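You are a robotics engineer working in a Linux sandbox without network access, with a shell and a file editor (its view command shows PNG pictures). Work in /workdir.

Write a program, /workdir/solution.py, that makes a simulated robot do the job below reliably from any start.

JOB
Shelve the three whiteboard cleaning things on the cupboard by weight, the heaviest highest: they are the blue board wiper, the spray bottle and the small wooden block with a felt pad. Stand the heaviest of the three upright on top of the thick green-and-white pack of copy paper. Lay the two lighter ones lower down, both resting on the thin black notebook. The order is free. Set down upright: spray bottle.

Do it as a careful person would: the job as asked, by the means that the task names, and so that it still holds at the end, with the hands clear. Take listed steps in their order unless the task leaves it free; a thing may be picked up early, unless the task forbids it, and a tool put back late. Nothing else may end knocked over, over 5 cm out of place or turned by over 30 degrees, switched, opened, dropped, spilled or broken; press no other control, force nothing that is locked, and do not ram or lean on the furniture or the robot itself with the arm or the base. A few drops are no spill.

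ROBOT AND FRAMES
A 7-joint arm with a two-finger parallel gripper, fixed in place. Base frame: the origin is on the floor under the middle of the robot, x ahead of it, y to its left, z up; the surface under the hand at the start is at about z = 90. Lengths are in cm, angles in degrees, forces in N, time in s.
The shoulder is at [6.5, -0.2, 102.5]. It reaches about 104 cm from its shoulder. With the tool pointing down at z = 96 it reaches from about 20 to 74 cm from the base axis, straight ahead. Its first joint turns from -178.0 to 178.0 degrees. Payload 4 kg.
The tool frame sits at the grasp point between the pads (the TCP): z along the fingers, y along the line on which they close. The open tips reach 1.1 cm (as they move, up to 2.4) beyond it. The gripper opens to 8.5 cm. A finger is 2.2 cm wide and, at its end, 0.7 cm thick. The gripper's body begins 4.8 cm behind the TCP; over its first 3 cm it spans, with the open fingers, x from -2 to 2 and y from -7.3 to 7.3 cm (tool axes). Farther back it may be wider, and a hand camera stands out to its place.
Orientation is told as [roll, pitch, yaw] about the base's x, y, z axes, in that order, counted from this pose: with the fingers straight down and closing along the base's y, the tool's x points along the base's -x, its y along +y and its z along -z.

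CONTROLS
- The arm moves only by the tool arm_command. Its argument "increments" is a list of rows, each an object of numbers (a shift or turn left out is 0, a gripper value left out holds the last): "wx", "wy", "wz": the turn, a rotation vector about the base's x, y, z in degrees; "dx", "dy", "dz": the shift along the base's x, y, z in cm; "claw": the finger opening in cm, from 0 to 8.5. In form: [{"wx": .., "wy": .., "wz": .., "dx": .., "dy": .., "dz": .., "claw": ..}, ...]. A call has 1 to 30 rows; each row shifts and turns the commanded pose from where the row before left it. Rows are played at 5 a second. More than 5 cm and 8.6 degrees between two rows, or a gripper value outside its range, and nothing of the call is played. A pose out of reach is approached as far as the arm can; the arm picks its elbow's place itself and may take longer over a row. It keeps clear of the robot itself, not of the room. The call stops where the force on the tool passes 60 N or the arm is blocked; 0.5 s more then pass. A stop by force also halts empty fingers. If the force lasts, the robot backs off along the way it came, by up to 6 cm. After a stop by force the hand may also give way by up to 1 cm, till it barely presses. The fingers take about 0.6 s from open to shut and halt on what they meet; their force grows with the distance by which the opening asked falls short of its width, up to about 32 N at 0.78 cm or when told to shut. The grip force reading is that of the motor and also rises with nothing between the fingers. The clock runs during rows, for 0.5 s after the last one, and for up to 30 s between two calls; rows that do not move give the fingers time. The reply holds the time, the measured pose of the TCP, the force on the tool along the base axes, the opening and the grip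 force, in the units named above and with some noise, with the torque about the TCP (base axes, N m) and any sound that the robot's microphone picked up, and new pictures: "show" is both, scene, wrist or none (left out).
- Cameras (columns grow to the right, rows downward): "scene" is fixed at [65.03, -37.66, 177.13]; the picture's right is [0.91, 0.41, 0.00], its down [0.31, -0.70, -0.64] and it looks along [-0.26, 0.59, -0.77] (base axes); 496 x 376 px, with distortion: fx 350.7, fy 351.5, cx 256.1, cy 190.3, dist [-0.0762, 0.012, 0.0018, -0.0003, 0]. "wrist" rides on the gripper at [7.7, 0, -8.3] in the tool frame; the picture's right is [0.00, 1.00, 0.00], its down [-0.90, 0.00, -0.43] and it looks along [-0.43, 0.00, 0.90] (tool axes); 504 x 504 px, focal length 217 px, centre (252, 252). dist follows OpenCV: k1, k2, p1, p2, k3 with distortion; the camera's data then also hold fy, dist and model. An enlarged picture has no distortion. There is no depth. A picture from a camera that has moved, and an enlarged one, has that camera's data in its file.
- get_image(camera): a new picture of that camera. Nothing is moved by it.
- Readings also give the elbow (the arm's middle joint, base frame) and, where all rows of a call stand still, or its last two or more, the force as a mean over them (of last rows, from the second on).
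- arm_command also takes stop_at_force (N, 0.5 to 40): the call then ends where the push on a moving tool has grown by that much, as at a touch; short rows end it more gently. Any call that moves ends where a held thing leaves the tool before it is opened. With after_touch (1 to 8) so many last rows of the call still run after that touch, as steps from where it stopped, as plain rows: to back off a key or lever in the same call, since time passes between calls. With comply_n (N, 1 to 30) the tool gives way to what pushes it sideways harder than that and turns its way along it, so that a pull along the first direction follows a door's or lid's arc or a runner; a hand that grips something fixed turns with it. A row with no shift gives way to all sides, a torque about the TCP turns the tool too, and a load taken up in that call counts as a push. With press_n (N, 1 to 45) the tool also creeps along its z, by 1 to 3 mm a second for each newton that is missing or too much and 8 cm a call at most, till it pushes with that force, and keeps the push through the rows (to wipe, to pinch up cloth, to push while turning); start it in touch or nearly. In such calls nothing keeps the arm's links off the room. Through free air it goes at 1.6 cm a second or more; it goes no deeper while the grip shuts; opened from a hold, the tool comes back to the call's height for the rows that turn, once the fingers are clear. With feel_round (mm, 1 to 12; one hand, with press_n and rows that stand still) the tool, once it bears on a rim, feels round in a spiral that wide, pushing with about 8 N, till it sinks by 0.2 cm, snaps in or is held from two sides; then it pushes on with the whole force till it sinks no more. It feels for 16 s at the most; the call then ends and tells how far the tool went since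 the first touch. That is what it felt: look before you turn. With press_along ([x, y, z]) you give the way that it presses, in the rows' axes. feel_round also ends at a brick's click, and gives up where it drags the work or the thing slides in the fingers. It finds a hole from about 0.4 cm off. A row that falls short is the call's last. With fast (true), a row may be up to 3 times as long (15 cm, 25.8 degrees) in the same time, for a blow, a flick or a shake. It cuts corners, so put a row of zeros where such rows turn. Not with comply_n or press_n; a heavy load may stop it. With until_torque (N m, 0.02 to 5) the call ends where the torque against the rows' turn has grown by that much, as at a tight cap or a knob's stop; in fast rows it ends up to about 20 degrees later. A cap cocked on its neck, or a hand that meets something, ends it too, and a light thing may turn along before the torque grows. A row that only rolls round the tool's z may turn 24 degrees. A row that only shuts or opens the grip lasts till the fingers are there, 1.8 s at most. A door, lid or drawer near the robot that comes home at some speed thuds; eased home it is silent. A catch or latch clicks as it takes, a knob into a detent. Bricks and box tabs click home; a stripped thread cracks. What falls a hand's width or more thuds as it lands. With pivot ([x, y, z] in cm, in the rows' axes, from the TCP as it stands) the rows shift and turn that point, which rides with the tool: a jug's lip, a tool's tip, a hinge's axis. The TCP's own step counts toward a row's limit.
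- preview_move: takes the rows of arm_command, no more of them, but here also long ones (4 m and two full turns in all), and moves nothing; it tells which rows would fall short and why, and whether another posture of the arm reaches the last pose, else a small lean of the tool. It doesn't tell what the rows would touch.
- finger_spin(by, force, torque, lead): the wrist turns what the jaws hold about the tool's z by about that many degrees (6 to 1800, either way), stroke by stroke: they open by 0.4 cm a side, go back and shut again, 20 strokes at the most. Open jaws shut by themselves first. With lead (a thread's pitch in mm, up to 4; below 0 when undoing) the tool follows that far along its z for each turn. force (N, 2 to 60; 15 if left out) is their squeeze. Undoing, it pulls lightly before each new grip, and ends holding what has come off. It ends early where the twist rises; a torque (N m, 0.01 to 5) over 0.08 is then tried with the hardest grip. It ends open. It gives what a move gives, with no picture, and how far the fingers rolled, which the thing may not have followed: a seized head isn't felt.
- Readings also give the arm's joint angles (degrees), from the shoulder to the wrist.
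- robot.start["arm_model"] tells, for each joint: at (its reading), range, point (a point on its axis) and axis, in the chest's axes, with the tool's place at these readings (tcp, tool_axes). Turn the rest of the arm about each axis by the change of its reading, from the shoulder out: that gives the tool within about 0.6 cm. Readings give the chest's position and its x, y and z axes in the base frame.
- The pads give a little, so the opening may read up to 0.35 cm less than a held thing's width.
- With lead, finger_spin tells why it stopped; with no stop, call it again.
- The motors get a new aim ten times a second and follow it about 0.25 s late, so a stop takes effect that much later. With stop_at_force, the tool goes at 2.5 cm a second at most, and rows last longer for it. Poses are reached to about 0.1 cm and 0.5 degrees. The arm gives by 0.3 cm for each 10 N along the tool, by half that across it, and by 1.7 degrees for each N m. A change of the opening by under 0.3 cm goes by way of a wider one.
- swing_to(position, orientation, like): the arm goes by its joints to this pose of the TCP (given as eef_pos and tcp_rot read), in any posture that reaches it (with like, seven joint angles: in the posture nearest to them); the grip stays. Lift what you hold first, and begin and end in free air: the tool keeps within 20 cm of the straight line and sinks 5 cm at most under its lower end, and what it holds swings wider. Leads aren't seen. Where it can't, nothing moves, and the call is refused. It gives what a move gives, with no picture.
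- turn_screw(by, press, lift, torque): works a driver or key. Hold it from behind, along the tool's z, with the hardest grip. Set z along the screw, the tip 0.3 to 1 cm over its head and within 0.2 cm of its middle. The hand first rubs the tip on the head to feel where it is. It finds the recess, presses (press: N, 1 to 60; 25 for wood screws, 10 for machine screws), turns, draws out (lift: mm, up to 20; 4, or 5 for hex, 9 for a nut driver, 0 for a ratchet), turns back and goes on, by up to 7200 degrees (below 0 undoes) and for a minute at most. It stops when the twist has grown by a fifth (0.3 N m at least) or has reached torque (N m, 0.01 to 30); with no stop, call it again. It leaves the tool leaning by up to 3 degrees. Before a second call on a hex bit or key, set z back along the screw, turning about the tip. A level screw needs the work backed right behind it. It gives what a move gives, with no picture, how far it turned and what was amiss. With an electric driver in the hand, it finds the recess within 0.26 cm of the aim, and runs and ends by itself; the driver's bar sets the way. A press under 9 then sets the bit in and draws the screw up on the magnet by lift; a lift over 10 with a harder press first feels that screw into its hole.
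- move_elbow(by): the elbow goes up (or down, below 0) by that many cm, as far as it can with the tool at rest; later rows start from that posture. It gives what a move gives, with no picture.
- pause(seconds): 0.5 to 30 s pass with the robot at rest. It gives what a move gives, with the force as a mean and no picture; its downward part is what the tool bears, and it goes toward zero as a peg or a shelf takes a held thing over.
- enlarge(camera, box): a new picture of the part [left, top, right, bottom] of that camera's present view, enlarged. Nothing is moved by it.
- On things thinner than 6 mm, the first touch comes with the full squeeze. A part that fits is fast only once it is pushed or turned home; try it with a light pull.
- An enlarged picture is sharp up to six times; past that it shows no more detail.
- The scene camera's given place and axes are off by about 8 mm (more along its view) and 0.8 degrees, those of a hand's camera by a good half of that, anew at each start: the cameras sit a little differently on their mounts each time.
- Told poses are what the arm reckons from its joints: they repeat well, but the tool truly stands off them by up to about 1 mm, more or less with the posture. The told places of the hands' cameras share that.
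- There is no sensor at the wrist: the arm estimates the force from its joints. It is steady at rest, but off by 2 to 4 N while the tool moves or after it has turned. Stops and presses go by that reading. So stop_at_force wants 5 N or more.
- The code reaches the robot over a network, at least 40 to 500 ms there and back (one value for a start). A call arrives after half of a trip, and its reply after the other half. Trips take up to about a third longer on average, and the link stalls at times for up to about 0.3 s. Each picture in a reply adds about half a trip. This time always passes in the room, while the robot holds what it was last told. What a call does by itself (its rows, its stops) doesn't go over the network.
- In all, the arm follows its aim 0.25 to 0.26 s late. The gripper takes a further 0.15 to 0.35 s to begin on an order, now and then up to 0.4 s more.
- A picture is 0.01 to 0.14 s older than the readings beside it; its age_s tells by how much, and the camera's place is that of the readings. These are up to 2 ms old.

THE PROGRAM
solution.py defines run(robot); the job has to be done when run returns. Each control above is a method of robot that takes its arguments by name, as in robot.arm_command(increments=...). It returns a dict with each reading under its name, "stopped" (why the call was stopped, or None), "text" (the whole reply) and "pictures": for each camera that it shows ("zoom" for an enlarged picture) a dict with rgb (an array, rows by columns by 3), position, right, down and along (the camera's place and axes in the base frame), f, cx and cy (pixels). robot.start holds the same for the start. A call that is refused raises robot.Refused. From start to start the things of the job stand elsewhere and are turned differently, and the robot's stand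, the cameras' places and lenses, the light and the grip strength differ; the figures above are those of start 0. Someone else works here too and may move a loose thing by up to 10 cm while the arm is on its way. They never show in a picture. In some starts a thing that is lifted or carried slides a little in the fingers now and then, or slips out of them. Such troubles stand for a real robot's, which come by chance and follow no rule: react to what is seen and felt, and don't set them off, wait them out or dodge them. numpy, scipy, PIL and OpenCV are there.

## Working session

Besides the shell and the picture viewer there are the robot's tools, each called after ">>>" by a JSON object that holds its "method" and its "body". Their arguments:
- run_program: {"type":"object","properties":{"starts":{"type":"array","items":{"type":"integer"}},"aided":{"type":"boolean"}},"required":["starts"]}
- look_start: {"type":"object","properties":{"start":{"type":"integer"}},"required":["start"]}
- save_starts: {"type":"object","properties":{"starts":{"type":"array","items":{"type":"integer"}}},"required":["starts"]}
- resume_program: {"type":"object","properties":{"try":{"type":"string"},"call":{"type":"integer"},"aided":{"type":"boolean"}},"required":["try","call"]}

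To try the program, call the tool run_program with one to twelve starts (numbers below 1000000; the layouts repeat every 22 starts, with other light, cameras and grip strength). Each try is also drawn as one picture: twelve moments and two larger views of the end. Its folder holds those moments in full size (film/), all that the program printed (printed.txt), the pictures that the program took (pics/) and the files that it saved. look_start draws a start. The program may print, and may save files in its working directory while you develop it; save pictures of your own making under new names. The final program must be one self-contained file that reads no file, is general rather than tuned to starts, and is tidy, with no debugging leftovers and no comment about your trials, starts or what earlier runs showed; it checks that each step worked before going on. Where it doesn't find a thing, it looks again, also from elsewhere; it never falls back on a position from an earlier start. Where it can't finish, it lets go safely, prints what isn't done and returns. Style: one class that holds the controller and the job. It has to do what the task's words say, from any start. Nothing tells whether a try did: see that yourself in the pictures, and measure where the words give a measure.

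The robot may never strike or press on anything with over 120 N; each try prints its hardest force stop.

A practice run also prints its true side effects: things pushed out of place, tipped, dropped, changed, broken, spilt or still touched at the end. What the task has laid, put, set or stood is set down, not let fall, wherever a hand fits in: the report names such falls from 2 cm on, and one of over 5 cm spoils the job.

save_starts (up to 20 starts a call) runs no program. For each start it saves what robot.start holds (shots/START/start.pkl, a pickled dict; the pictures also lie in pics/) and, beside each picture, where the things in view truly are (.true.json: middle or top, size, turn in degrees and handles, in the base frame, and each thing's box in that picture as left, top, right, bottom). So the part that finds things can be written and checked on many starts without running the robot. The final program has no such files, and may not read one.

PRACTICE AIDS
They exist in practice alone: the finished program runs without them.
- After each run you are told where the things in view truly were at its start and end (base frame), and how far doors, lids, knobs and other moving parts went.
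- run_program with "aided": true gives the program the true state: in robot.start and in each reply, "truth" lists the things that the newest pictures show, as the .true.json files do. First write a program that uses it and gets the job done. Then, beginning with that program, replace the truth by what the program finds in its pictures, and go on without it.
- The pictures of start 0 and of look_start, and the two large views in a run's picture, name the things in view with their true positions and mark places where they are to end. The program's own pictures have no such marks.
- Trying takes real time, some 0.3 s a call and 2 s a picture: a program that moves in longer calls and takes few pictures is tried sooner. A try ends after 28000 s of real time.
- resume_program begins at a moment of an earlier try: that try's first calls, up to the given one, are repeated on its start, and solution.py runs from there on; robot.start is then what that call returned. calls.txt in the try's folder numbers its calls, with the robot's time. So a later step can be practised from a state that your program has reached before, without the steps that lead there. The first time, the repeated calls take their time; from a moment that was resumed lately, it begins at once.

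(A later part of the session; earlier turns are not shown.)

>>> {"method": "run_program", "body": {"starts": [341,342,343,344,345,346,347,348,349,350,351]}}

```text
start 341: the program ran to its end; ended at 407 s after 179 calls; force stops 0; side effects: none; picture: runs/036_start341/film.png
truly, at the start (base frame, cm): alcohol spray bottle middle [24.0, 53.6, 101.2], turned -135.0 degrees; ream of paper middle [62.1, 20.9, 92.6], turned 109.0 degrees; felt cleaning block middle [22.2, 35.9, 91.2], turned 73.0 degrees; notebook middle [42.4, 44.4, 90.6], turned 140.0 degrees; board wiper middle [5.9, 45.4, 91.3], turned 86.0 degrees; alcohol spray bottle trigger middle [26.2, 55.7, 108.0], turned to -0.0 degrees (shut 0.0, open 20.0); glue stick middle [19.3, 44.8, 94.8], turned 45.0 degrees; book middle [15.4, 61.4, 101.7], turned -45.0 degrees
truly, at the end (base frame, cm): alcohol spray bottle middle [63.7, 20.3, 106.4], turned 168.0 degrees; ream of paper middle [62.1, 20.9, 92.6], turned 109.0 degrees; felt cleaning block middle [45.4, 48.1, 92.5], turned 50.0 degrees; notebook middle [42.4, 44.4, 90.6], turned 140.0 degrees; board wiper middle [39.1, 40.8, 92.6], turned -41.0 degrees; alcohol spray bottle trigger middle [66.7, 19.7, 113.2], turned to -0.0 degrees (shut 0.0, open 20.0)
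truly, parts that move: alcohol spray bottle trigger turns from 0 (shut) to 20 (open) degrees: -0 at the start, -0 to -0 on the way, -0 at the end
Setback: the board wiper is no longer where it was
Setback: the board wiper slipped out of the fingers
Setback: the felt block slipped out of the fingers
The spray bottle is on the pack of copy paper.
The board wiper is on the notebook.
The felt block is on the notebook.

start 342: the program ran to its end; ended at 252 s after 113 calls; force stops 0; side effects: none; picture: runs/036_start342/film.png
truly, at the start (base frame, cm): alcohol spray bottle middle [54.7, 37.2, 101.2], turned -112.0 degrees; ream of paper middle [66.3, 5.3, 92.6], turned 62.0 degrees; felt cleaning block middle [20.9, 38.5, 91.2], turned 73.0 degrees; notebook middle [42.9, 19.7, 90.6], turned -35.0 degrees; board wiper middle [32.4, 52.9, 91.3], turned -123.0 degrees; glue stick middle [29.9, 41.2, 94.8], turned 45.0 degrees; book middle [26.0, 57.9, 101.7], turned -45.0 degrees; book middle [23.3, 60.5, 101.7], turned -45.0 degrees; alcohol spray bottle trigger middle [55.8, 40.0, 108.0], turned to -0.0 degrees (shut 0.0, open 20.0); book middle [20.7, 63.1, 101.7], turned -45.0 degrees
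truly, at the end (base frame, cm): alcohol spray bottle middle [67.2, 4.9, 106.4], turned -178.0 degrees; ream of paper middle [66.3, 5.3, 92.6], turned 62.0 degrees; felt cleaning block middle [43.7, 23.9, 92.5], turned 55.0 degrees; notebook middle [42.9, 19.7, 90.6], turned -35.0 degrees; board wiper middle [40.5, 15.2, 92.6], turned 145.0 degrees; book middle [20.7, 63.1, 101.7], turned -45.0 degrees; book middle [23.3, 60.5, 101.7], turned -45.0 degrees; book middle [26.0, 57.9, 101.7], turned -45.0 degrees; glue stick middle [29.9, 41.2, 94.8], turned 45.0 degrees
truly, parts that move: alcohol spray bottle trigger turns from 0 (shut) to 20 (open) degrees: -0 at the start, -0 to -0 on the way, -0 at the end
The spray bottle is on the pack of copy paper.
The board wiper is on the notebook.
The felt block is on the notebook.

start 343: the program ran to its end; ended at 472 s after 224 calls; force stops 0; side effects: none; picture: runs/036_start343/film.png
truly, at the start (base frame, cm): alcohol spray bottle middle [67.3, 14.5, 101.2], turned -5.0 degrees; ream of paper middle [41.6, -36.5, 92.6], turned 159.0 degrees; felt cleaning block middle [35.3, 20.9, 91.2], turned -15.0 degrees; notebook middle [60.8, -7.4, 90.6], turned 97.0 degrees; board wiper middle [33.2, 35.3, 91.3], turned 45.0 degrees; book middle [54.3, 27.6, 101.7], turned -90.0 degrees; book middle [54.3, 31.3, 101.7], turned -90.0 degrees; book middle [54.3, 35.0, 101.7], turned -90.0 degrees; glue stick middle [45.3, 13.0, 94.8], turned 0.0 degrees; alcohol spray bottle trigger middle [64.2, 14.7, 108.0], turned to -0.0 degrees (shut 0.0, open 20.0)
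truly, at the end (base frame, cm): alcohol spray bottle middle [41.0, -35.3, 106.4], turned -66.0 degrees; ream of paper middle [41.6, -36.5, 92.6], turned 159.0 degrees; felt cleaning block middle [66.1, -8.8, 92.5], turned 7.0 degrees; notebook middle [60.8, -7.4, 90.6], turned 97.0 degrees; board wiper middle [56.5, -7.7, 92.6], turned -90.0 degrees; book middle [54.3, 27.6, 101.7], turned -90.0 degrees; book middle [54.3, 31.3, 101.7], turned -90.0 degrees; book middle [54.3, 35.0, 101.7], turned -90.0 degrees; glue stick middle [45.3, 13.0, 94.8], turned 0.0 degrees
truly, parts that move: alcohol spray bottle trigger turns from 0 (shut) to 20 (open) degrees: -0 at the start, -0 to -0 on the way, -0 at the end; left cupboard door slides from 0 (shut) to 335 (open) mm: 0 at the start, 0 to 0 on the way, 0 at the end
Setback: the board wiper is no longer where it was
Setback: the board wiper slipped out of the fingers
Setback: the felt block slipped out of the fingers
Setback: the felt block slipped out of the fingers
The spray bottle is on the pack of copy paper.
The board wiper is on the notebook.
The felt block is on the notebook.

start 344: the program ran to its end; ended at 361 s after 171 calls; force stops 0; side effects: none; picture: runs/036_start344/film.png
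truly, at the start (base frame, cm): alcohol spray bottle middle [33.1, 48.7, 101.2], turned -132.0 degrees; ream of paper middle [68.7, 16.0, 92.6], turned 146.0 degrees; felt cleaning block middle [18.4, 33.9, 91.2], turned 45.0 degrees; notebook middle [43.4, 32.4, 90.6], turned -34.0 degrees; board wiper middle [7.5, 39.2, 91.3], turned 110.0 degrees; glue stick middle [22.8, 41.2, 94.8], turned 45.0 degrees; book middle [18.9, 57.9, 101.7], turned -45.0 degrees; book middle [16.3, 60.5, 101.7], turned -45.0 degrees; book middle [13.7, 63.1, 101.7], turned -45.0 degrees; alcohol spray bottle trigger middle [35.1, 51.0, 108.0], turned to -0.0 degrees (shut 0.0, open 20.0)
truly, at the end (base frame, cm): alcohol spray bottle middle [69.3, 16.3, 106.4], turned 177.0 degrees; ream of paper middle [68.7, 16.0, 92.6], turned 146.0 degrees; felt cleaning block middle [41.9, 28.4, 92.5], turned 12.0 degrees; notebook middle [43.4, 32.4, 90.6], turned -34.0 degrees; board wiper middle [46.7, 36.5, 92.6], turned 145.0 degrees; book middle [18.9, 57.9, 101.7], turned -45.0 degrees; book middle [16.3, 60.5, 101.7], turned -45.0 degrees; glue stick middle [22.8, 41.2, 94.8], turned 45.0 degrees; book middle [13.7, 63.1, 101.7], turned -45.0 degrees
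truly, parts that move: alcohol spray bottle trigger turns from 0 (shut) to 20 (open) degrees: -0 at the start, -0 to -0 on the way, -0 at the end; left cupboard door slides from 0 (shut) to 335 (open) mm: 0 at the start, 0 to 0 on the way, 0 at the end
Setback: the spray bottle slipped out of the fingers
Setback: the board wiper slipped out of the fingers
The spray bottle is on the pack of copy paper.
The board wiper is on the notebook.
The felt block is on the notebook.

start 345: the program ran to its end; ended at 305 s after 154 calls; force stops 0; side effects: none; picture: runs/036_start345/film.png
truly, at the start (base frame, cm): alcohol spray bottle middle [45.3, 60.5, 101.2], turned -39.0 degrees; ream of paper middle [62.4, 18.1, 92.6], turned -129.0 degrees; felt cleaning block middle [34.5, 52.6, 91.2], turned -87.0 degrees; notebook middle [40.2, 32.1, 90.6], turned 149.0 degrees; board wiper middle [9.5, 53.2, 91.3], turned 134.0 degrees; glue stick middle [26.4, 44.8, 94.8], turned 45.0 degrees; book middle [22.4, 61.4, 101.7], turned -45.0 degrees; book middle [19.8, 64.1, 101.7], turned -45.0 degrees; book middle [17.2, 66.7, 101.7], turned -45.0 degrees
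truly, at the end (base frame, cm): alcohol spray bottle middle [62.8, 20.0, 106.4], turned -98.0 degrees; ream of paper middle [62.4, 18.1, 92.6], turned -129.0 degrees; felt cleaning block middle [38.4, 29.8, 92.5], turned -32.0 degrees; notebook middle [40.2, 32.1, 90.6], turned 149.0 degrees; board wiper middle [42.8, 36.4, 92.6], turned 148.0 degrees; book middle [22.4, 61.4, 101.7], turned -45.0 degrees; book middle [19.8, 64.1, 101.7], turned -45.0 degrees; book middle [17.2, 66.7, 101.7], turned -45.0 degrees; glue stick middle [26.4, 44.8, 94.8], turned 45.0 degrees
truly, parts that move: alcohol spray bottle trigger turns from 0 (shut) to 20 (open) degrees: -0 at the start, -0 to -0 on the way, -0 at the end
Setback: the felt block is no longer where it was
Setback: the felt block is no longer where it was
The spray bottle is on the pack of copy paper.
The board wiper is on the notebook.
The felt block is on the notebook.

start 346: the program ran to its end; ended at 243 s after 117 calls; force stops 0; side effects: none; picture: runs/036_start346/film.png
truly, at the start (base frame, cm): alcohol spray bottle middle [42.8, 59.6, 101.2], turned -147.0 degrees; ream of paper middle [61.2, 6.8, 92.6], turned -104.0 degrees; felt cleaning block middle [18.4, 41.7, 91.2], turned -34.0 degrees; notebook middle [39.3, 34.4, 90.6], turned 150.0 degrees; board wiper middle [6.4, 53.7, 91.3], turned -88.0 degrees; glue stick middle [26.4, 44.8, 94.8], turned 45.0 degrees; book middle [22.4, 61.4, 101.7], turned -45.0 degrees; book middle [19.8, 64.1, 101.7], turned -45.0 degrees; book middle [17.2, 66.7, 101.7], turned -45.0 degrees; alcohol spray bottle trigger middle [45.4, 61.3, 108.0], turned to -0.0 degrees (shut 0.0, open 20.0)
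truly, at the end (base frame, cm): alcohol spray bottle middle [62.0, 6.3, 106.4], turned 166.0 degrees; ream of paper middle [61.2, 6.8, 92.6], turned -104.0 degrees; felt cleaning block middle [41.0, 38.3, 92.5], turned -61.0 degrees; notebook middle [39.3, 34.4, 90.6], turned 150.0 degrees; board wiper middle [36.7, 29.8, 92.6], turned 150.0 degrees; alcohol spray bottle trigger middle [65.0, 5.5, 113.2], turned to -0.0 degrees (shut 0.0, open 20.0)
truly, parts that move: alcohol spray bottle trigger turns from 0 (shut) to 20 (open) degrees: -0 at the start, -0 to -0 on the way, -0 at the end
The spray bottle is on the pack of copy paper.
The board wiper is on the notebook.
The felt block is on the notebook.

start 347: the program ran to its end; ended at 242 s after 115 calls; force stops 0; side effects: none; picture: runs/036_start347/film.png
truly, at the start (base frame, cm): alcohol spray bottle middle [39.2, 59.6, 101.2], turned -138.0 degrees; ream of paper middle [63.8, 3.8, 92.6], turned -39.0 degrees; felt cleaning block middle [22.8, 37.3, 91.2], turned -113.0 degrees; notebook middle [44.3, 33.6, 90.6], turned 180.0 degrees; board wiper middle [12.2, 43.1, 91.3], turned -60.0 degrees; glue stick middle [29.9, 41.2, 94.8], turned 45.0 degrees; book middle [26.0, 57.9, 101.7], turned -45.0 degrees; book middle [23.3, 60.5, 101.7], turned -45.0 degrees; book middle [20.7, 63.1, 101.7], turned -45.0 degrees; alcohol spray bottle trigger middle [41.5, 61.6, 108.0], turned to -0.0 degrees (shut 0.0, open 20.0)
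truly, at the end (base frame, cm): alcohol spray bottle middle [65.2, 3.4, 106.4], turned 171.0 degrees; ream of paper middle [63.8, 3.8, 92.6], turned -39.0 degrees; felt cleaning block middle [45.1, 39.4, 92.5], turned 180.0 degrees; notebook middle [44.3, 33.6, 90.6], turned 180.0 degrees; board wiper middle [44.2, 28.7, 92.6], turned 180.0 degrees; alcohol spray bottle trigger middle [68.2, 2.9, 113.2], turned to -0.0 degrees (shut 0.0, open 20.0)
truly, parts that move: alcohol spray bottle trigger turns from 0 (shut) to 20 (open) degrees: -0 at the start, -0 to -0 on the way, -0 at the end
The spray bottle is on the pack of copy paper.
The board wiper is on the notebook.
The felt block is on the notebook.

start 348: the program ran to its end; ended at 229 s after 117 calls; force stops 0; side effects: none; picture: runs/036_start348/film.png
truly, at the start (base frame, cm): alcohol spray bottle middle [53.4, 41.9, 101.2], turned -168.0 degrees; ream of paper middle [62.2, 6.7, 92.6], turned -39.0 degrees; felt cleaning block middle [31.2, 43.2, 91.2], turned -161.0 degrees; notebook middle [41.2, 25.7, 90.6], turned -35.0 degrees; board wiper middle [16.9, 41.1, 91.3], turned 150.0 degrees; glue stick middle [26.4, 37.7, 94.8], turned 45.0 degrees; alcohol spray bottle trigger middle [56.4, 42.6, 108.0], turned to -0.0 degrees (shut 0.0, open 20.0)
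truly, at the end (base frame, cm): alcohol spray bottle middle [63.0, 6.3, 106.4], turned 155.0 degrees; ream of paper middle [62.2, 6.7, 92.6], turned -39.0 degrees; felt cleaning block middle [38.8, 19.9, 92.5], turned 143.0 degrees; notebook middle [41.2, 25.7, 90.6], turned -35.0 degrees; board wiper middle [44.2, 29.6, 92.6], turned 144.0 degrees; book middle [17.2, 59.6, 101.7], turned -45.0 degrees; book middle [19.8, 57.0, 101.7], turned -45.0 degrees; book middle [22.4, 54.4, 101.7], turned -45.0 degrees; glue stick middle [26.4, 37.7, 94.8], turned 45.0 degrees
truly, parts that move: alcohol spray bottle trigger turns from 0 (shut) to 20 (open) degrees: -0 at the start, -0 to -0 on the way, -0 at the end
The spray bottle is on the pack of copy paper.
The board wiper is on the notebook.
The felt block is on the notebook.

start 349: the program ran to its end; ended at 491 s after 240 calls; force stops 0; side effects: none; picture: runs/036_start349/film.png
truly, at the start (base frame, cm): alcohol spray bottle middle [42.8, 61.6, 101.2], turned 90.0 degrees; ream of paper middle [60.8, 19.8, 92.6], turned 45.0 degrees; felt cleaning block middle [29.2, 52.1, 91.2], turned 111.0 degrees; notebook middle [36.6, 29.1, 90.6], turned 46.0 degrees; board wiper middle [6.2, 49.4, 91.3], turned 99.0 degrees
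truly, at the end (base frame, cm): alcohol spray bottle middle [60.8, 19.2, 106.4], turned 75.0 degrees; ream of paper middle [60.8, 19.8, 92.6], turned 45.0 degrees; felt cleaning block middle [40.2, 25.9, 92.5], turned 46.0 degrees; notebook middle [36.6, 29.1, 90.6], turned 46.0 degrees; board wiper middle [33.5, 33.0, 92.6], turned 46.0 degrees; book middle [18.9, 65.0, 101.7], turned -45.0 degrees; book middle [16.3, 67.6, 101.7], turned -45.0 degrees; glue stick middle [22.9, 48.3, 94.8], turned 45.0 degrees; book middle [13.7, 70.2, 101.7], turned -45.0 degrees
truly, parts that move: alcohol spray bottle trigger turns from 0 (shut) to 20 (open) degrees: -0 at the start, -0 to -0 on the way, -0 at the end
Setback: the spray bottle slipped out of the fingers
Setback: the spray bottle slipped out of the fingers
Setback: the board wiper is no longer where it was
The spray bottle is on the pack of copy paper.
The board wiper is on the notebook.
The felt block is on the notebook.

start 350: the program ran to its end; ended at 273 s after 130 calls; force stops 0; side effects: none; picture: runs/036_start350/film.png
truly, at the start (base frame, cm): alcohol spray bottle middle [32.4, 57.6, 101.2], turned 89.0 degrees; ream of paper middle [69.3, 19.5, 92.6], turned -156.0 degrees; felt cleaning block middle [16.7, 44.4, 91.2], turned 90.0 degrees; notebook middle [38.0, 39.5, 90.6], turned 135.0 degrees; board wiper middle [0.7, 65.5, 91.3], turned -46.0 degrees; glue stick middle [26.4, 51.8, 94.8], turned 45.0 degrees; alcohol spray bottle trigger middle [32.3, 54.5, 108.0], turned to -0.0 degrees (shut 0.0, open 20.0); book middle [22.4, 68.5, 101.7], turned -45.0 degrees; book middle [19.8, 71.1, 101.7], turned -45.0 degrees
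truly, at the end (base frame, cm): alcohol spray bottle middle [69.6, 19.6, 106.4], turned 39.0 degrees; ream of paper middle [69.3, 19.5, 92.6], turned -156.0 degrees; felt cleaning block middle [40.3, 43.0, 92.5], turned 134.0 degrees; notebook middle [38.0, 39.5, 90.6], turned 135.0 degrees; board wiper middle [34.3, 36.2, 92.6], turned -44.0 degrees; alcohol spray bottle trigger middle [67.2, 17.7, 113.2], turned to -0.0 degrees (shut 0.0, open 20.0)
truly, parts that move: alcohol spray bottle trigger turns from 0 (shut) to 20 (open) degrees: -0 at the start, -0 to -0 on the way, -0 at the end
Setback: the felt block is no longer where it was
The spray bottle is on the pack of copy paper.
The board wiper is on the notebook.
The felt block is on the notebook.

start 351: the program ran to its end; ended at 245 s after 117 calls; force stops 0; side effects: none; picture: runs/036_start351/film.png
truly, at the start (base frame, cm): alcohol spray bottle middle [22.3, 52.9, 101.2], turned -56.0 degrees; ream of paper middle [61.9, 14.6, 92.6], turned -44.0 degrees; felt cleaning block middle [12.7, 35.8, 91.2], turned 128.0 degrees; notebook middle [33.7, 29.6, 90.6], turned -33.0 degrees; board wiper middle [-0.3, 52.0, 91.3], turned -163.0 degrees; alcohol spray bottle trigger middle [20.6, 55.4, 108.0], turned to -0.0 degrees (shut 0.0, open 20.0); glue stick middle [19.3, 44.8, 94.8], turned 45.0 degrees; book middle [15.4, 61.4, 101.7], turned -45.0 degrees; book middle [12.7, 64.1, 101.7], turned -45.0 degrees; book middle [10.1, 66.7, 101.7], turned -45.0 degrees
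truly, at the end (base frame, cm): alcohol spray bottle middle [62.4, 15.2, 106.4], turned -149.0 degrees; ream of paper middle [61.9, 14.6, 92.6], turned -44.0 degrees; felt cleaning block middle [33.4, 25.1, 92.5], turned 55.0 degrees; notebook middle [33.7, 29.6, 90.6], turned -33.0 degrees; board wiper middle [36.8, 33.9, 92.6], turned 146.0 degrees; book middle [15.4, 61.4, 101.7], turned -45.0 degrees; book middle [12.7, 64.1, 101.7], turned -45.0 degrees; book middle [10.1, 66.7, 101.7], turned -45.0 degrees; glue stick middle [19.3, 44.8, 94.8], turned 45.0 degrees
truly, parts that move: alcohol spray bottle trigger turns from 0 (shut) to 20 (open) degrees: -0 at the start, -0 to -0 on the way, -0 at the end
The spray bottle is on the pack of copy paper.
The board wiper is on the notebook.
The felt block is on the notebook.
```

>>> {"method": "run_program", "body": {"starts": [352,353,354,355,356,357,358,359,360,361,362]}}

```text
start 352: the program ran to its end; ended at 319 s after 150 calls; force stops 0; side effects: none; picture: runs/037_start352/film.png
truly, at the start (base frame, cm): alcohol spray bottle middle [23.2, 49.9, 101.2], turned -138.0 degrees; ream of paper middle [68.8, 12.4, 92.6], turned -44.0 degrees; felt cleaning block middle [20.7, 33.4, 91.2], turned 139.0 degrees; notebook middle [44.6, 35.3, 90.6], turned 166.0 degrees; board wiper middle [3.5, 54.2, 91.3], turned 158.0 degrees; glue stick middle [26.4, 44.8, 94.8], turned 45.0 degrees; alcohol spray bottle trigger middle [25.5, 51.9, 108.0], turned to -0.0 degrees (shut 0.0, open 20.0)
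truly, at the end (base frame, cm): alcohol spray bottle middle [70.3, 11.9, 106.4], turned 180.0 degrees; ream of paper middle [68.8, 12.4, 92.6], turned -44.0 degrees; felt cleaning block middle [46.0, 30.4, 92.5], turned 76.0 degrees; notebook middle [44.6, 35.3, 90.6], turned 166.0 degrees; board wiper middle [46.0, 40.3, 92.6], turned 166.0 degrees; glue stick middle [26.4, 44.8, 94.8], turned 45.0 degrees; book middle [22.4, 61.4, 101.7], turned -45.0 degrees; book middle [19.8, 64.1, 101.7], turned -45.0 degrees; book middle [17.2, 66.7, 101.7], turned -45.0 degrees
truly, parts that move: alcohol spray bottle trigger turns from 0 (shut) to 20 (open) degrees: -0 at the start, -0 to -0 on the way, -0 at the end
Setback: the felt block slipped out of the fingers
The spray bottle is on the pack of copy paper.
The board wiper is on the notebook.
The felt block is on the notebook.

start 353: the program ran to its end; ended at 267 s after 117 calls; force stops 0; side effects: none; picture: runs/037_start353/film.png
truly, at the start (base frame, cm): alcohol spray bottle middle [39.5, 54.9, 101.2], turned -107.0 degrees; ream of paper middle [67.5, 22.7, 92.6], turned -32.0 degrees; felt cleaning block middle [20.1, 56.7, 91.2], turned -158.0 degrees; notebook middle [32.9, 34.3, 90.6], turned -27.0 degrees; board wiper middle [3.6, 51.4, 91.3], turned 161.0 degrees; glue stick middle [22.9, 48.3, 94.8], turned 45.0 degrees; alcohol spray bottle trigger middle [40.4, 57.8, 108.0], turned to -0.0 degrees (shut 0.0, open 20.0); book middle [18.9, 65.0, 101.7], turned -45.0 degrees; book middle [16.3, 67.6, 101.7], turned -45.0 degrees; book middle [13.7, 70.2, 101.7], turned -45.0 degrees
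truly, at the end (base frame, cm): alcohol spray bottle middle [68.8, 23.0, 106.4], turned -152.0 degrees; ream of paper middle [67.5, 22.7, 92.6], turned -32.0 degrees; felt cleaning block middle [31.3, 30.6, 92.5], turned -177.0 degrees; notebook middle [32.9, 34.3, 90.6], turned -27.0 degrees; board wiper middle [35.2, 38.9, 92.6], turned 151.0 degrees; alcohol spray bottle trigger middle [71.5, 24.5, 113.2], turned to -0.0 degrees (shut 0.0, open 20.0)
truly, parts that move: alcohol spray bottle trigger turns from 0 (shut) to 20 (open) degrees: -0 at the start, -0 to -0 on the way, -0 at the end; left cupboard door slides from 0 (shut) to 335 (open) mm: 0 at the start, 0 to 0 on the way, 0 at the end
The spray bottle is on the pack of copy paper.
The board wiper is on the notebook.
The felt block is on the notebook.

start 354: the program ran to its end; ended at 219 s after 115 calls; force stops 0; side effects: none; picture: runs/037_start354/film.png
truly, at the start (base frame, cm): alcohol spray bottle middle [37.3, 61.7, 101.2], turned -173.0 degrees; ream of paper middle [57.3, 16.5, 92.6], turned 36.0 degrees; felt cleaning block middle [23.6, 55.8, 91.2], turned -45.0 degrees; notebook middle [41.1, 38.5, 90.6], turned -148.0 degrees; board wiper middle [7.6, 46.7, 91.3], turned -144.0 degrees; glue stick middle [22.9, 48.3, 94.8], turned 45.0 degrees
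truly, at the end (base frame, cm): alcohol spray bottle middle [58.5, 15.6, 106.4], turned 142.0 degrees; ream of paper middle [57.3, 16.5, 92.6], turned 36.0 degrees; felt cleaning block middle [41.4, 33.5, 92.5], turned -57.0 degrees; notebook middle [41.1, 38.5, 90.6], turned -148.0 degrees; board wiper middle [38.6, 42.9, 92.6], turned -149.0 degrees; book middle [18.9, 65.0, 101.7], turned -45.0 degrees; book middle [16.3, 67.6, 101.7], turned -45.0 degrees; book middle [13.7, 70.2, 101.7], turned -45.0 degrees; glue stick middle [22.9, 48.3, 94.8], turned 45.0 degrees
truly, parts that move: alcohol spray bottle trigger turns from 0 (shut) to 20 (open) degrees: -0 at the start, -0 to -0 on the way, -0 at the end; left cupboard door slides from 0 (shut) to 335 (open) mm: 0 at the start, 0 to 0 on the way, 0 at the end
The spray bottle is on the pack of copy paper.
The board wiper is on the notebook.
The felt block is on the notebook.

start 355: the program ran to its end; ended at 325 s after 166 calls; force stops 0; side effects: notebook was pushed out of place; picture: runs/037_start355/film.png
truly, at the start (base frame, cm): alcohol spray bottle middle [38.0, 61.1, 101.2], turned 154.0 degrees; ream of paper middle [68.5, 15.4, 92.6], turned 42.0 degrees; felt cleaning block middle [30.6, 32.7, 91.2], turned -175.0 degrees; notebook middle [54.5, 41.4, 90.6], turned -117.0 degrees; board wiper middle [27.6, 54.3, 91.3], turned -132.0 degrees; glue stick middle [26.4, 44.8, 94.8], turned 45.0 degrees; alcohol spray bottle trigger middle [40.8, 59.7, 108.0], turned to -0.0 degrees (shut 0.0, open 20.0)
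truly, at the end (base frame, cm): ream of paper middle [68.5, 15.2, 92.6], turned 42.0 degrees; felt cleaning block middle [65.5, 35.4, 92.5], turned 144.0 degrees; notebook middle [61.6, 38.9, 90.6], turned -128.0 degrees; board wiper middle [59.0, 38.9, 92.6], turned -118.0 degrees; glue stick middle [26.4, 44.8, 94.8], turned 45.0 degrees; book middle [22.4, 61.4, 101.7], turned -45.0 degrees; book middle [19.8, 64.1, 101.7], turned -45.0 degrees; book middle [17.2, 66.7, 101.7], turned -45.0 degrees
truly, parts that move: alcohol spray bottle trigger turns from 0 (shut) to 20 (open) degrees: -0 at the start, -0 to -0 on the way, -0 at the end
Setback: the board wiper is no longer where it was
The spray bottle is on the pack of copy paper.
The board wiper is on the notebook.
The felt block is on the notebook.

start 356: the program ran to its end; ended at 234 s after 125 calls; force stops 0; side effects: none; picture: runs/037_start356/film.png
truly, at the start (base frame, cm): alcohol spray bottle middle [48.2, 41.5, 101.2], turned 119.0 degrees; ream of paper middle [64.6, 13.7, 92.6], turned -5.0 degrees; felt cleaning block middle [16.3, 32.0, 91.2], turned -132.0 degrees; notebook middle [35.6, 28.1, 90.6], turned -55.0 degrees; board wiper middle [9.1, 40.7, 91.3], turned -133.0 degrees; alcohol spray bottle trigger middle [49.7, 38.9, 108.0], turned to -0.0 degrees (shut 0.0, open 20.0); glue stick middle [22.8, 41.2, 94.8], turned 45.0 degrees
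truly, at the end (base frame, cm): alcohol spray bottle middle [64.2, 12.8, 106.4], turned 55.0 degrees; ream of paper middle [64.6, 13.7, 92.6], turned -5.0 degrees; felt cleaning block middle [31.4, 27.8, 92.5], turned -146.0 degrees; notebook middle [35.6, 28.1, 90.6], turned -55.0 degrees; board wiper middle [39.9, 30.9, 92.6], turned 124.0 degrees; alcohol spray bottle trigger middle [62.4, 10.3, 113.2], turned to -0.0 degrees (shut 0.0, open 20.0)
truly, parts that move: alcohol spray bottle trigger turns from 0 (shut) to 20 (open) degrees: -0 at the start, -0 to -0 on the way, -0 at the end
Setback: the board wiper is no longer where it was
The spray bottle is on the pack of copy paper.
The board wiper is on the notebook.
The felt block is on the notebook.

start 357: the program ran to its end; ended at 321 s after 157 calls; force stops 0; side effects: none; picture: runs/037_start357/film.png
truly, at the start (base frame, cm): alcohol spray bottle middle [22.7, 51.3, 101.2], turned -142.0 degrees; ream of paper middle [66.1, 7.6, 92.6], turned -145.0 degrees; felt cleaning block middle [15.8, 30.5, 91.2], turned -69.0 degrees; notebook middle [44.8, 32.2, 90.6], turned 55.0 degrees; board wiper middle [7.0, 47.3, 91.3], turned 98.0 degrees; glue stick middle [22.8, 41.2, 94.8], turned 45.0 degrees; alcohol spray bottle trigger middle [25.2, 53.2, 108.0], turned to -0.0 degrees (shut 0.0, open 20.0); book middle [18.9, 57.9, 101.7], turned -45.0 degrees; book middle [16.3, 60.5, 101.7], turned -45.0 degrees
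truly, at the end (base frame, cm): alcohol spray bottle middle [63.4, 4.9, 106.4], turned -175.0 degrees; ream of paper middle [66.1, 7.6, 92.6], turned -145.0 degrees; felt cleaning block middle [50.5, 29.9, 92.5], turned -126.0 degrees; notebook middle [44.8, 32.2, 90.6], turned 55.0 degrees; board wiper middle [41.3, 35.5, 92.6], turned 54.0 degrees; book middle [18.9, 57.9, 101.7], turned -45.0 degrees; glue stick middle [22.8, 41.2, 94.8], turned 45.0 degrees; book middle [16.3, 60.5, 101.7], turned -45.0 degrees; book middle [13.7, 63.1, 101.7], turned -45.0 degrees
truly, parts that move: alcohol spray bottle trigger turns from 0 (shut) to 20 (open) degrees: -0 at the start, -0 to -0 on the way, -0 at the end
Setback: the felt block slipped out of the fingers
The spray bottle is on the pack of copy paper.
The board wiper is on the notebook.
The felt block is on the notebook.

start 358: the program ran to its end; ended at 288 s after 151 calls; force stops 0; side effects: none; picture: runs/037_start358/film.png
truly, at the start (base frame, cm): alcohol spray bottle middle [55.5, 21.7, 101.2], turned 0.0 degrees; ream of paper middle [42.6, -36.6, 92.6], turned -13.0 degrees; felt cleaning block middle [39.7, 23.3, 91.2], turned 35.0 degrees; notebook middle [40.7, -5.7, 90.6], turned 36.0 degrees; board wiper middle [36.8, 36.1, 91.3], turned 28.0 degrees; alcohol spray bottle trigger middle [52.4, 21.7, 108.0], turned to -0.0 degrees (shut 0.0, open 20.0); glue stick middle [45.3, 13.0, 94.8], turned 0.0 degrees; book middle [54.3, 27.6, 101.7], turned -90.0 degrees; book middle [54.3, 31.3, 101.7], turned -90.0 degrees; book middle [54.3, 35.0, 101.7], turned -90.0 degrees
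truly, at the end (base frame, cm): alcohol spray bottle middle [43.1, -35.9, 106.4], turned -88.0 degrees; ream of paper middle [42.6, -36.6, 92.6], turned -13.0 degrees; felt cleaning block middle [40.2, -0.7, 92.5], turned -55.0 degrees; notebook middle [40.7, -5.7, 90.6], turned 35.0 degrees; board wiper middle [44.0, -9.4, 92.6], turned 35.0 degrees; alcohol spray bottle trigger middle [43.0, -32.8, 113.2], turned to -0.0 degrees (shut 0.0, open 20.0)
truly, parts that move: alcohol spray bottle trigger turns from 0 (shut) to 20 (open) degrees: -0 at the start, -0 to -0 on the way, -0 at the end
The spray bottle is on the pack of copy paper.
The board wiper is on the notebook.
The felt block is on the notebook.

start 359: the program ran to its end; ended at 235 s after 117 calls; force stops 0; side effects: none; picture: runs/037_start359/film.png
truly, at the start (base frame, cm): alcohol spray bottle middle [30.9, 59.4, 101.2], turned -13.0 degrees; ream of paper middle [64.9, 14.7, 92.6], turned 36.0 degrees; felt cleaning block middle [15.8, 39.7, 91.2], turned -157.0 degrees; notebook middle [46.3, 37.5, 90.6], turned -63.0 degrees; board wiper middle [11.9, 49.4, 91.3], turned -159.0 degrees; glue stick middle [22.9, 48.3, 94.8], turned 45.0 degrees; book middle [18.9, 65.0, 101.7], turned -45.0 degrees; book middle [16.3, 67.6, 101.7], turned -45.0 degrees
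truly, at the end (base frame, cm): alcohol spray bottle middle [63.6, 14.7, 106.4], turned -25.0 degrees; ream of paper middle [64.9, 14.7, 92.6], turned 36.0 degrees; felt cleaning block middle [41.7, 37.1, 92.5], turned -153.0 degrees; notebook middle [46.3, 37.5, 90.6], turned -63.0 degrees; board wiper middle [50.6, 39.9, 92.6], turned 117.0 degrees; book middle [18.9, 65.0, 101.7], turned -45.0 degrees; book middle [16.3, 67.6, 101.7], turned -45.0 degrees; book middle [13.7, 70.2, 101.7], turned -45.0 degrees; glue stick middle [22.9, 48.3, 94.8], turned 45.0 degrees
truly, parts that move: alcohol spray bottle trigger turns from 0 (shut) to 20 (open) degrees: -0 at the start, -0 to -0 on the way, -0 at the end; left cupboard door slides from 0 (shut) to 335 (open) mm: 0 at the start, 0 to 0 on the way, 0 at the end
The spray bottle is on the pack of copy paper.
The board wiper is on the notebook.
The felt block is on the notebook.

start 360: the program ran to its end; ended at 239 s after 123 calls; force stops 0; side effects: none; picture: runs/037_start360/film.png
truly, at the start (base frame, cm): alcohol spray bottle middle [36.0, 50.8, 101.2], turned -158.0 degrees; ream of paper middle [63.9, 9.4, 92.6], turned 126.0 degrees; felt cleaning block middle [27.5, 33.3, 91.2], turned -139.0 degrees; notebook middle [47.7, 40.5, 90.6], turned -34.0 degrees; board wiper middle [14.6, 50.4, 91.3], turned 149.0 degrees; alcohol spray bottle trigger middle [38.8, 52.0, 108.0], turned to -0.0 degrees (shut 0.0, open 20.0); glue stick middle [29.9, 41.2, 94.8], turned 45.0 degrees; book middle [26.0, 57.9, 101.7], turned -45.0 degrees
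truly, at the end (base frame, cm): alcohol spray bottle middle [65.2, 9.2, 106.4], turned -174.0 degrees; ream of paper middle [63.9, 9.4, 92.6], turned 126.0 degrees; felt cleaning block middle [45.3, 34.8, 92.5], turned 147.0 degrees; notebook middle [47.7, 40.5, 90.6], turned -34.0 degrees; board wiper middle [50.5, 44.4, 92.6], turned 144.0 degrees; alcohol spray bottle trigger middle [68.2, 9.5, 113.2], turned to -0.0 degrees (shut 0.0, open 20.0)
truly, parts that move: alcohol spray bottle trigger turns from 0 (shut) to 20 (open) degrees: -0 at the start, -0 to -0 on the way, -0 at the end
The spray bottle is on the pack of copy paper.
The board wiper is on the notebook.
The felt block is on the notebook.

start 361: the program ran to its end; ended at 320 s after 142 calls; force stops 0; side effects: none; picture: runs/037_start361/film.png
truly, at the start (base frame, cm): alcohol spray bottle middle [46.4, 58.3, 101.2], turned -147.0 degrees; ream of paper middle [62.4, 15.2, 92.6], turned 121.0 degrees; felt cleaning block middle [22.7, 41.1, 91.2], turned 42.0 degrees; notebook middle [38.7, 34.6, 90.6], turned 141.0 degrees; board wiper middle [27.7, 62.9, 91.3], turned 60.0 degrees; glue stick middle [22.8, 48.3, 94.8], turned 45.0 degrees
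truly, at the end (base frame, cm): alcohol spray bottle middle [63.7, 14.8, 106.4], turned 166.0 degrees; ream of paper middle [62.4, 15.2, 92.6], turned 121.0 degrees; felt cleaning block middle [42.7, 36.7, 92.5], turned 49.0 degrees; notebook middle [38.7, 34.6, 90.6], turned 141.0 degrees; board wiper middle [35.5, 30.8, 92.6], turned -40.0 degrees; glue stick middle [22.8, 48.3, 94.8], turned 45.0 degrees; book middle [18.9, 65.0, 101.7], turned -45.0 degrees; book middle [16.3, 67.6, 101.7], turned -45.0 degrees; book middle [13.6, 70.2, 101.7], turned -45.0 degrees
truly, parts that move: alcohol spray bottle trigger turns from 0 (shut) to 20 (open) degrees: -0 at the start, -0 to -0 on the way, -0 at the end
Setback: the board wiper slipped out of the fingers
The spray bottle is on the pack of copy paper.
The board wiper is on the notebook.
The felt block is on the notebook.

start 362: the program ran to its end; ended at 239 s after 115 calls; force stops 0; side effects: none; picture: runs/037_start362/film.png
truly, at the start (base frame, cm): alcohol spray bottle middle [53.6, 57.4, 101.2], turned 7.0 degrees; ream of paper middle [74.7, 16.1, 92.6], turned -124.0 degrees; felt cleaning block middle [23.3, 36.6, 91.2], turned 129.0 degrees; notebook middle [51.1, 29.0, 90.6], turned 135.0 degrees; board wiper middle [29.5, 52.1, 91.3], turned 45.0 degrees; glue stick middle [33.5, 44.8, 94.8], turned 45.0 degrees; book middle [29.5, 61.4, 101.7], turned -45.0 degrees; book middle [26.9, 64.1, 101.7], turned -45.0 degrees; alcohol spray bottle trigger middle [50.6, 57.0, 108.0], turned to -0.0 degrees (shut 0.0, open 20.0); book middle [24.3, 66.7, 101.7], turned -45.0 degrees
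truly, at the end (base frame, cm): alcohol spray bottle middle [74.1, 16.5, 106.4], turned -20.0 degrees; ream of paper middle [74.7, 16.1, 92.6], turned -124.0 degrees; felt cleaning block middle [55.3, 31.1, 92.5], turned 46.0 degrees; notebook middle [51.1, 29.0, 90.6], turned 135.0 degrees; board wiper middle [47.4, 25.7, 92.6], turned -44.0 degrees; book middle [26.9, 64.1, 101.7], turned -45.0 degrees; book middle [24.3, 66.7, 101.7], turned -45.0 degrees; book middle [29.5, 61.4, 101.7], turned -45.0 degrees; glue stick middle [33.5, 44.8, 94.8], turned 45.0 degrees
truly, parts that move: alcohol spray bottle trigger turns from 0 (shut) to 20 (open) degrees: -0 at the start, -0 to -0 on the way, -0 at the end; left cupboard door slides from 0 (shut) to 335 (open) mm: 0 at the start, 0 to 0 on the way, 0 at the end
The spray bottle is on the pack of copy paper.
The board wiper is on the notebook.
The felt block is on the notebook.
```

```bash
cd /workdir/dev; cat up.py; sed -n '95,170p' ../runs/037_start355/calls.txt | cut -c1-200
```

```text
from common import *
import os
def pics(run):
    out={}
    for f in sorted(glob.glob(f'/workdir/runs/{run}/pics/*_wrist.json')):
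        p=json.load(open(f)); p['rgb']=cv2.imread(f[:-4]+'png')[...,::-1].copy(); out[int(os.path.basename(f)[:3])]=p
    return out
if __name__=='__main__':
    P=pics(sys.argv[1])
    if len(sys.argv)==2 or sys.argv[2]=='-l':
        lo=int(sys.argv[3]) if len(sys.argv)>3 else 0
        print(' '.join('%d:%s'%(n,','.join('%d'%x for x in p['position'])) for n,p in P.items() if n>=lo))
    else:
        ims=[cv2.putText(P[int(a)]['rgb'],a,(5,20),0,0.7,(255,255,0),2) for a in sys.argv[2:]]
        while len(ims)%3: ims.append(0*ims[0])
        cv2.imwrite('/workdir/my/viz.png',np.vstack([np.hstack(ims[i:i+3]) for i in range(0,len(ims),3)])[...,::-1])
95 192.7 s get_image
96 195.8 s arm_command
97 195.9 s get_image
98 197.8 s arm_command
99 199.6 s arm_command
100 199.8 s get_image
101 202.2 s arm_command
102 202.3 s get_image
103 204.7 s arm_command
104 204.8 s get_image
105 207.1 s arm_command
106 207.2 s get_image
107 209.8 s arm_command
108 212.4 s arm_command
109 212.6 s get_image
110 218.8 s arm_command
111 218.9 s get_image
112 224.4 s arm_command
113 225.7 s arm_command
114 227.2 s arm_command
115 230.0 s arm_command
116 230.2 s get_image
117 233.1 s arm_command
118 233.2 s get_image
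119 236.5 s arm_command
120 236.6 s get_image
121 238.9 s arm_command
122 241.3 s arm_command
123 241.5 s get_image
124 244.8 s arm_command
125 244.9 s get_image
126 248.4 s arm_command
127 248.5 s get_image
128 252.1 s arm_command
129 252.3 s get_image
130 261.8 s arm_command
131 265.2 s arm_command
132 265.4 s get_image
133 270.1 s arm_command
134 270.3 s get_image
135 272.4 s arm_command
136 274.3 s arm_command
137 274.4 s get_image
138 277.0 s arm_command
139 277.2 s get_image
140 279.7 s arm_command
141 279.9 s get_image
142 282.2 s arm_command
143 282.4 s get_image
144 285.2 s arm_command
145 287.9 s arm_command
146 288.1 s get_image
147 292.8 s arm_command
148 292.9 s get_image
149 295.2 s arm_command
150 295.4 s get_image
151 297.5 s arm_command
152 297.7 s get_image
153 302.4 s arm_command
154 303.9 s arm_command
155 305.6 s arm_command
156 308.4 s arm_command
157 308.6 s get_image
158 312.0 s arm_command
159 312.1 s get_image
160 315.8 s arm_command
161 315.9 s get_image
162 318.7 s arm_command
163 321.2 s arm_command
164 321.3 s get_image
165 325.1 s arm_command
166 325.2 s get_image
```

View /workdir/runs/037_start355/film.png

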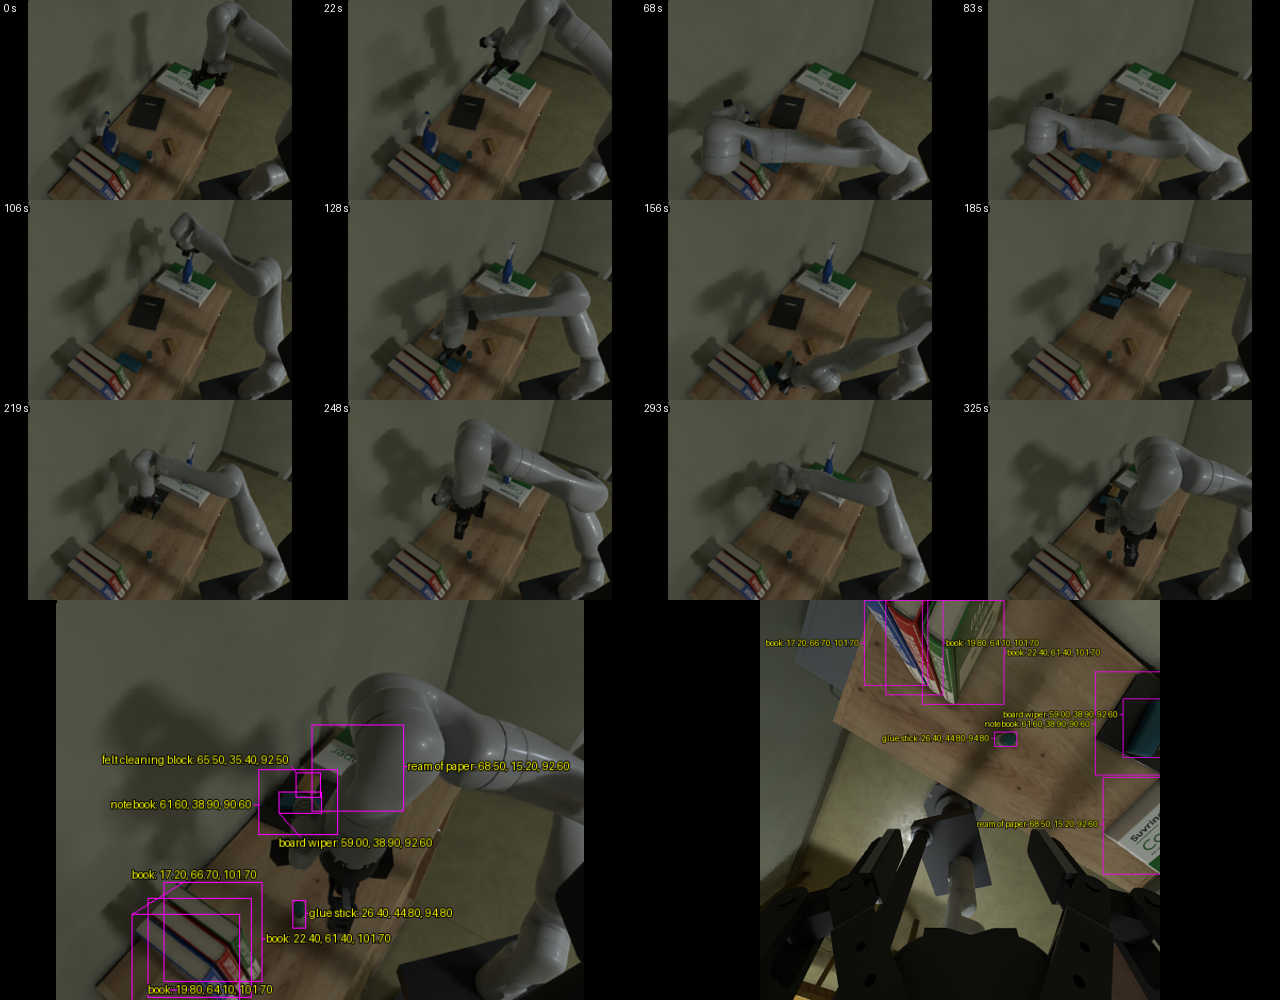

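```bash
cd /workdir/dev; python3 up.py 037_start355 -l 38
```

```text
39:37,61,122 43:37,61,126 46:46,50,126 48:55,39,127 51:59,26,130 53:69,14,131 60:63,18,135 63:53,29,128 66:43,41,120 68:31,56,112 72:31,56,109 74:31,57,107 76:31,55,117 80:30,53,116 82:16,46,112 86:17,47,110 88:18,48,108 90:19,49,105 92:20,50,103 96:20,50,108 98:25,50,117 101:32,51,115 103:40,43,110 106:57,36,110 112:55,32,116 115:47,34,113 118:38,33,110 121:38,33,108 123:38,33,105 125:38,33,103 128:38,33,100 131:38,33,105 134:56,37,106 139:56,37,111 142:60,21,122 144:64,6,133 147:54,25,133 149:44,43,133 152:27,51,133 154:11,58,133 158:30,50,123 160:45,43,113 163:46,42,111 166:47,42,109 168:48,41,107 170:49,40,105 173:49,40,110 176:59,37,112 178:63,36,112 180:66,34,110 186:62,37,115 188:56,27,125 190:49,19,134 193:33,38,134 196:17,46,134
```

```bash
cd /workdir/dev; python3 up.py 037_start355 112 128 131 134 139 147
```

```text
(no output)
```

View /workdir/my/viz.png

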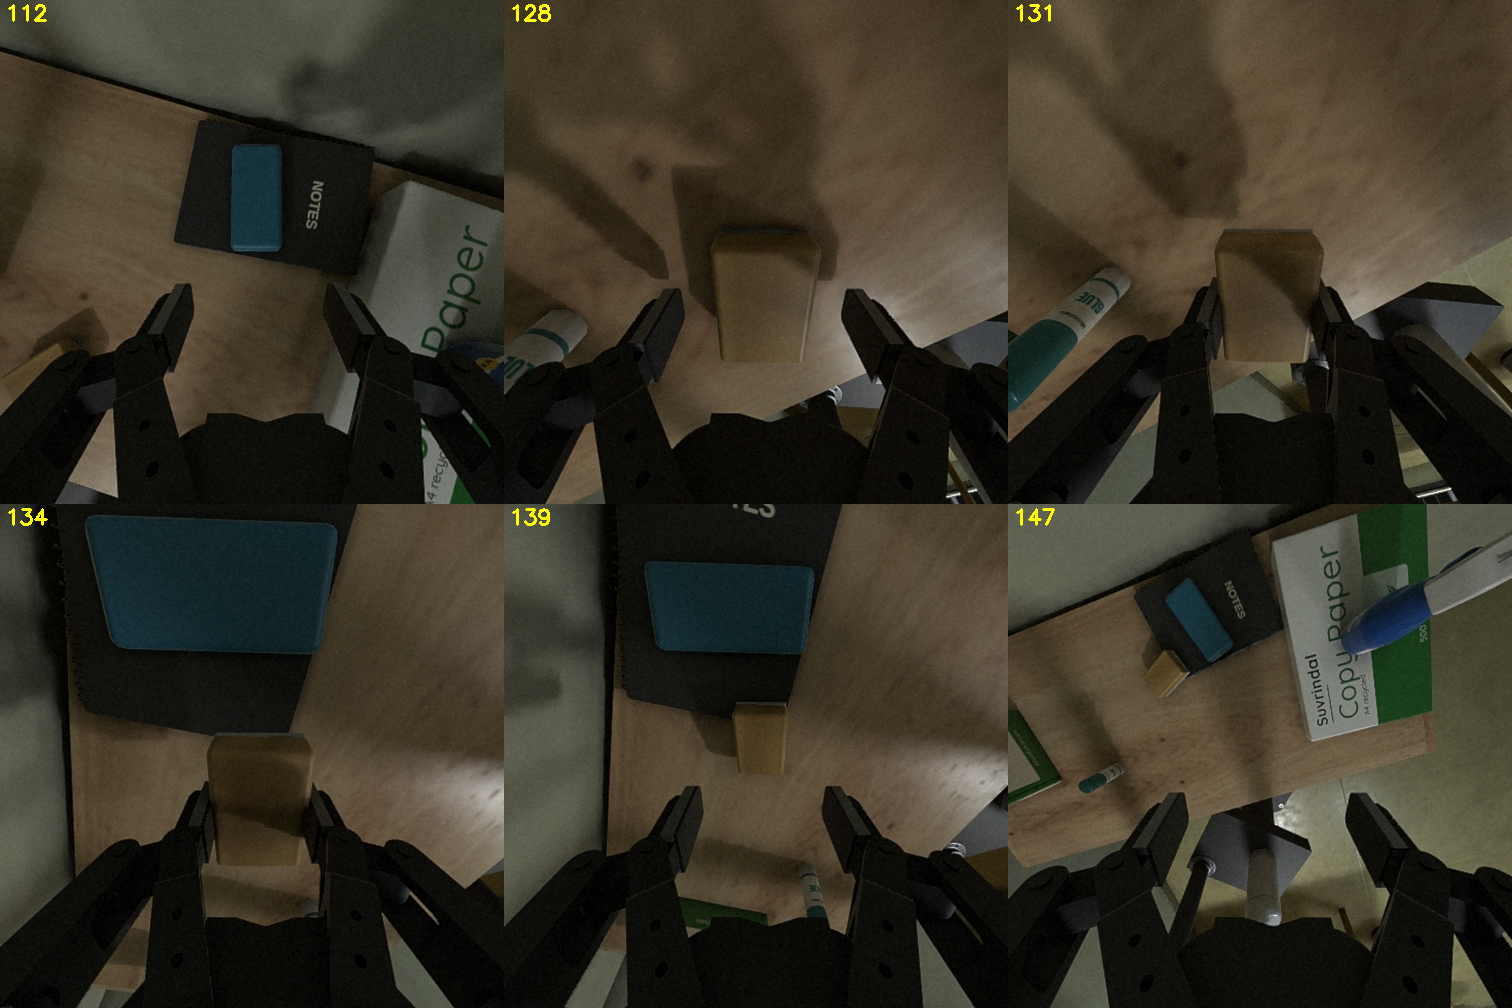

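```bash
cd /workdir/dev; python3 up.py 037_start355 92 96 98 101 103 106
```

```text
(no output)
```

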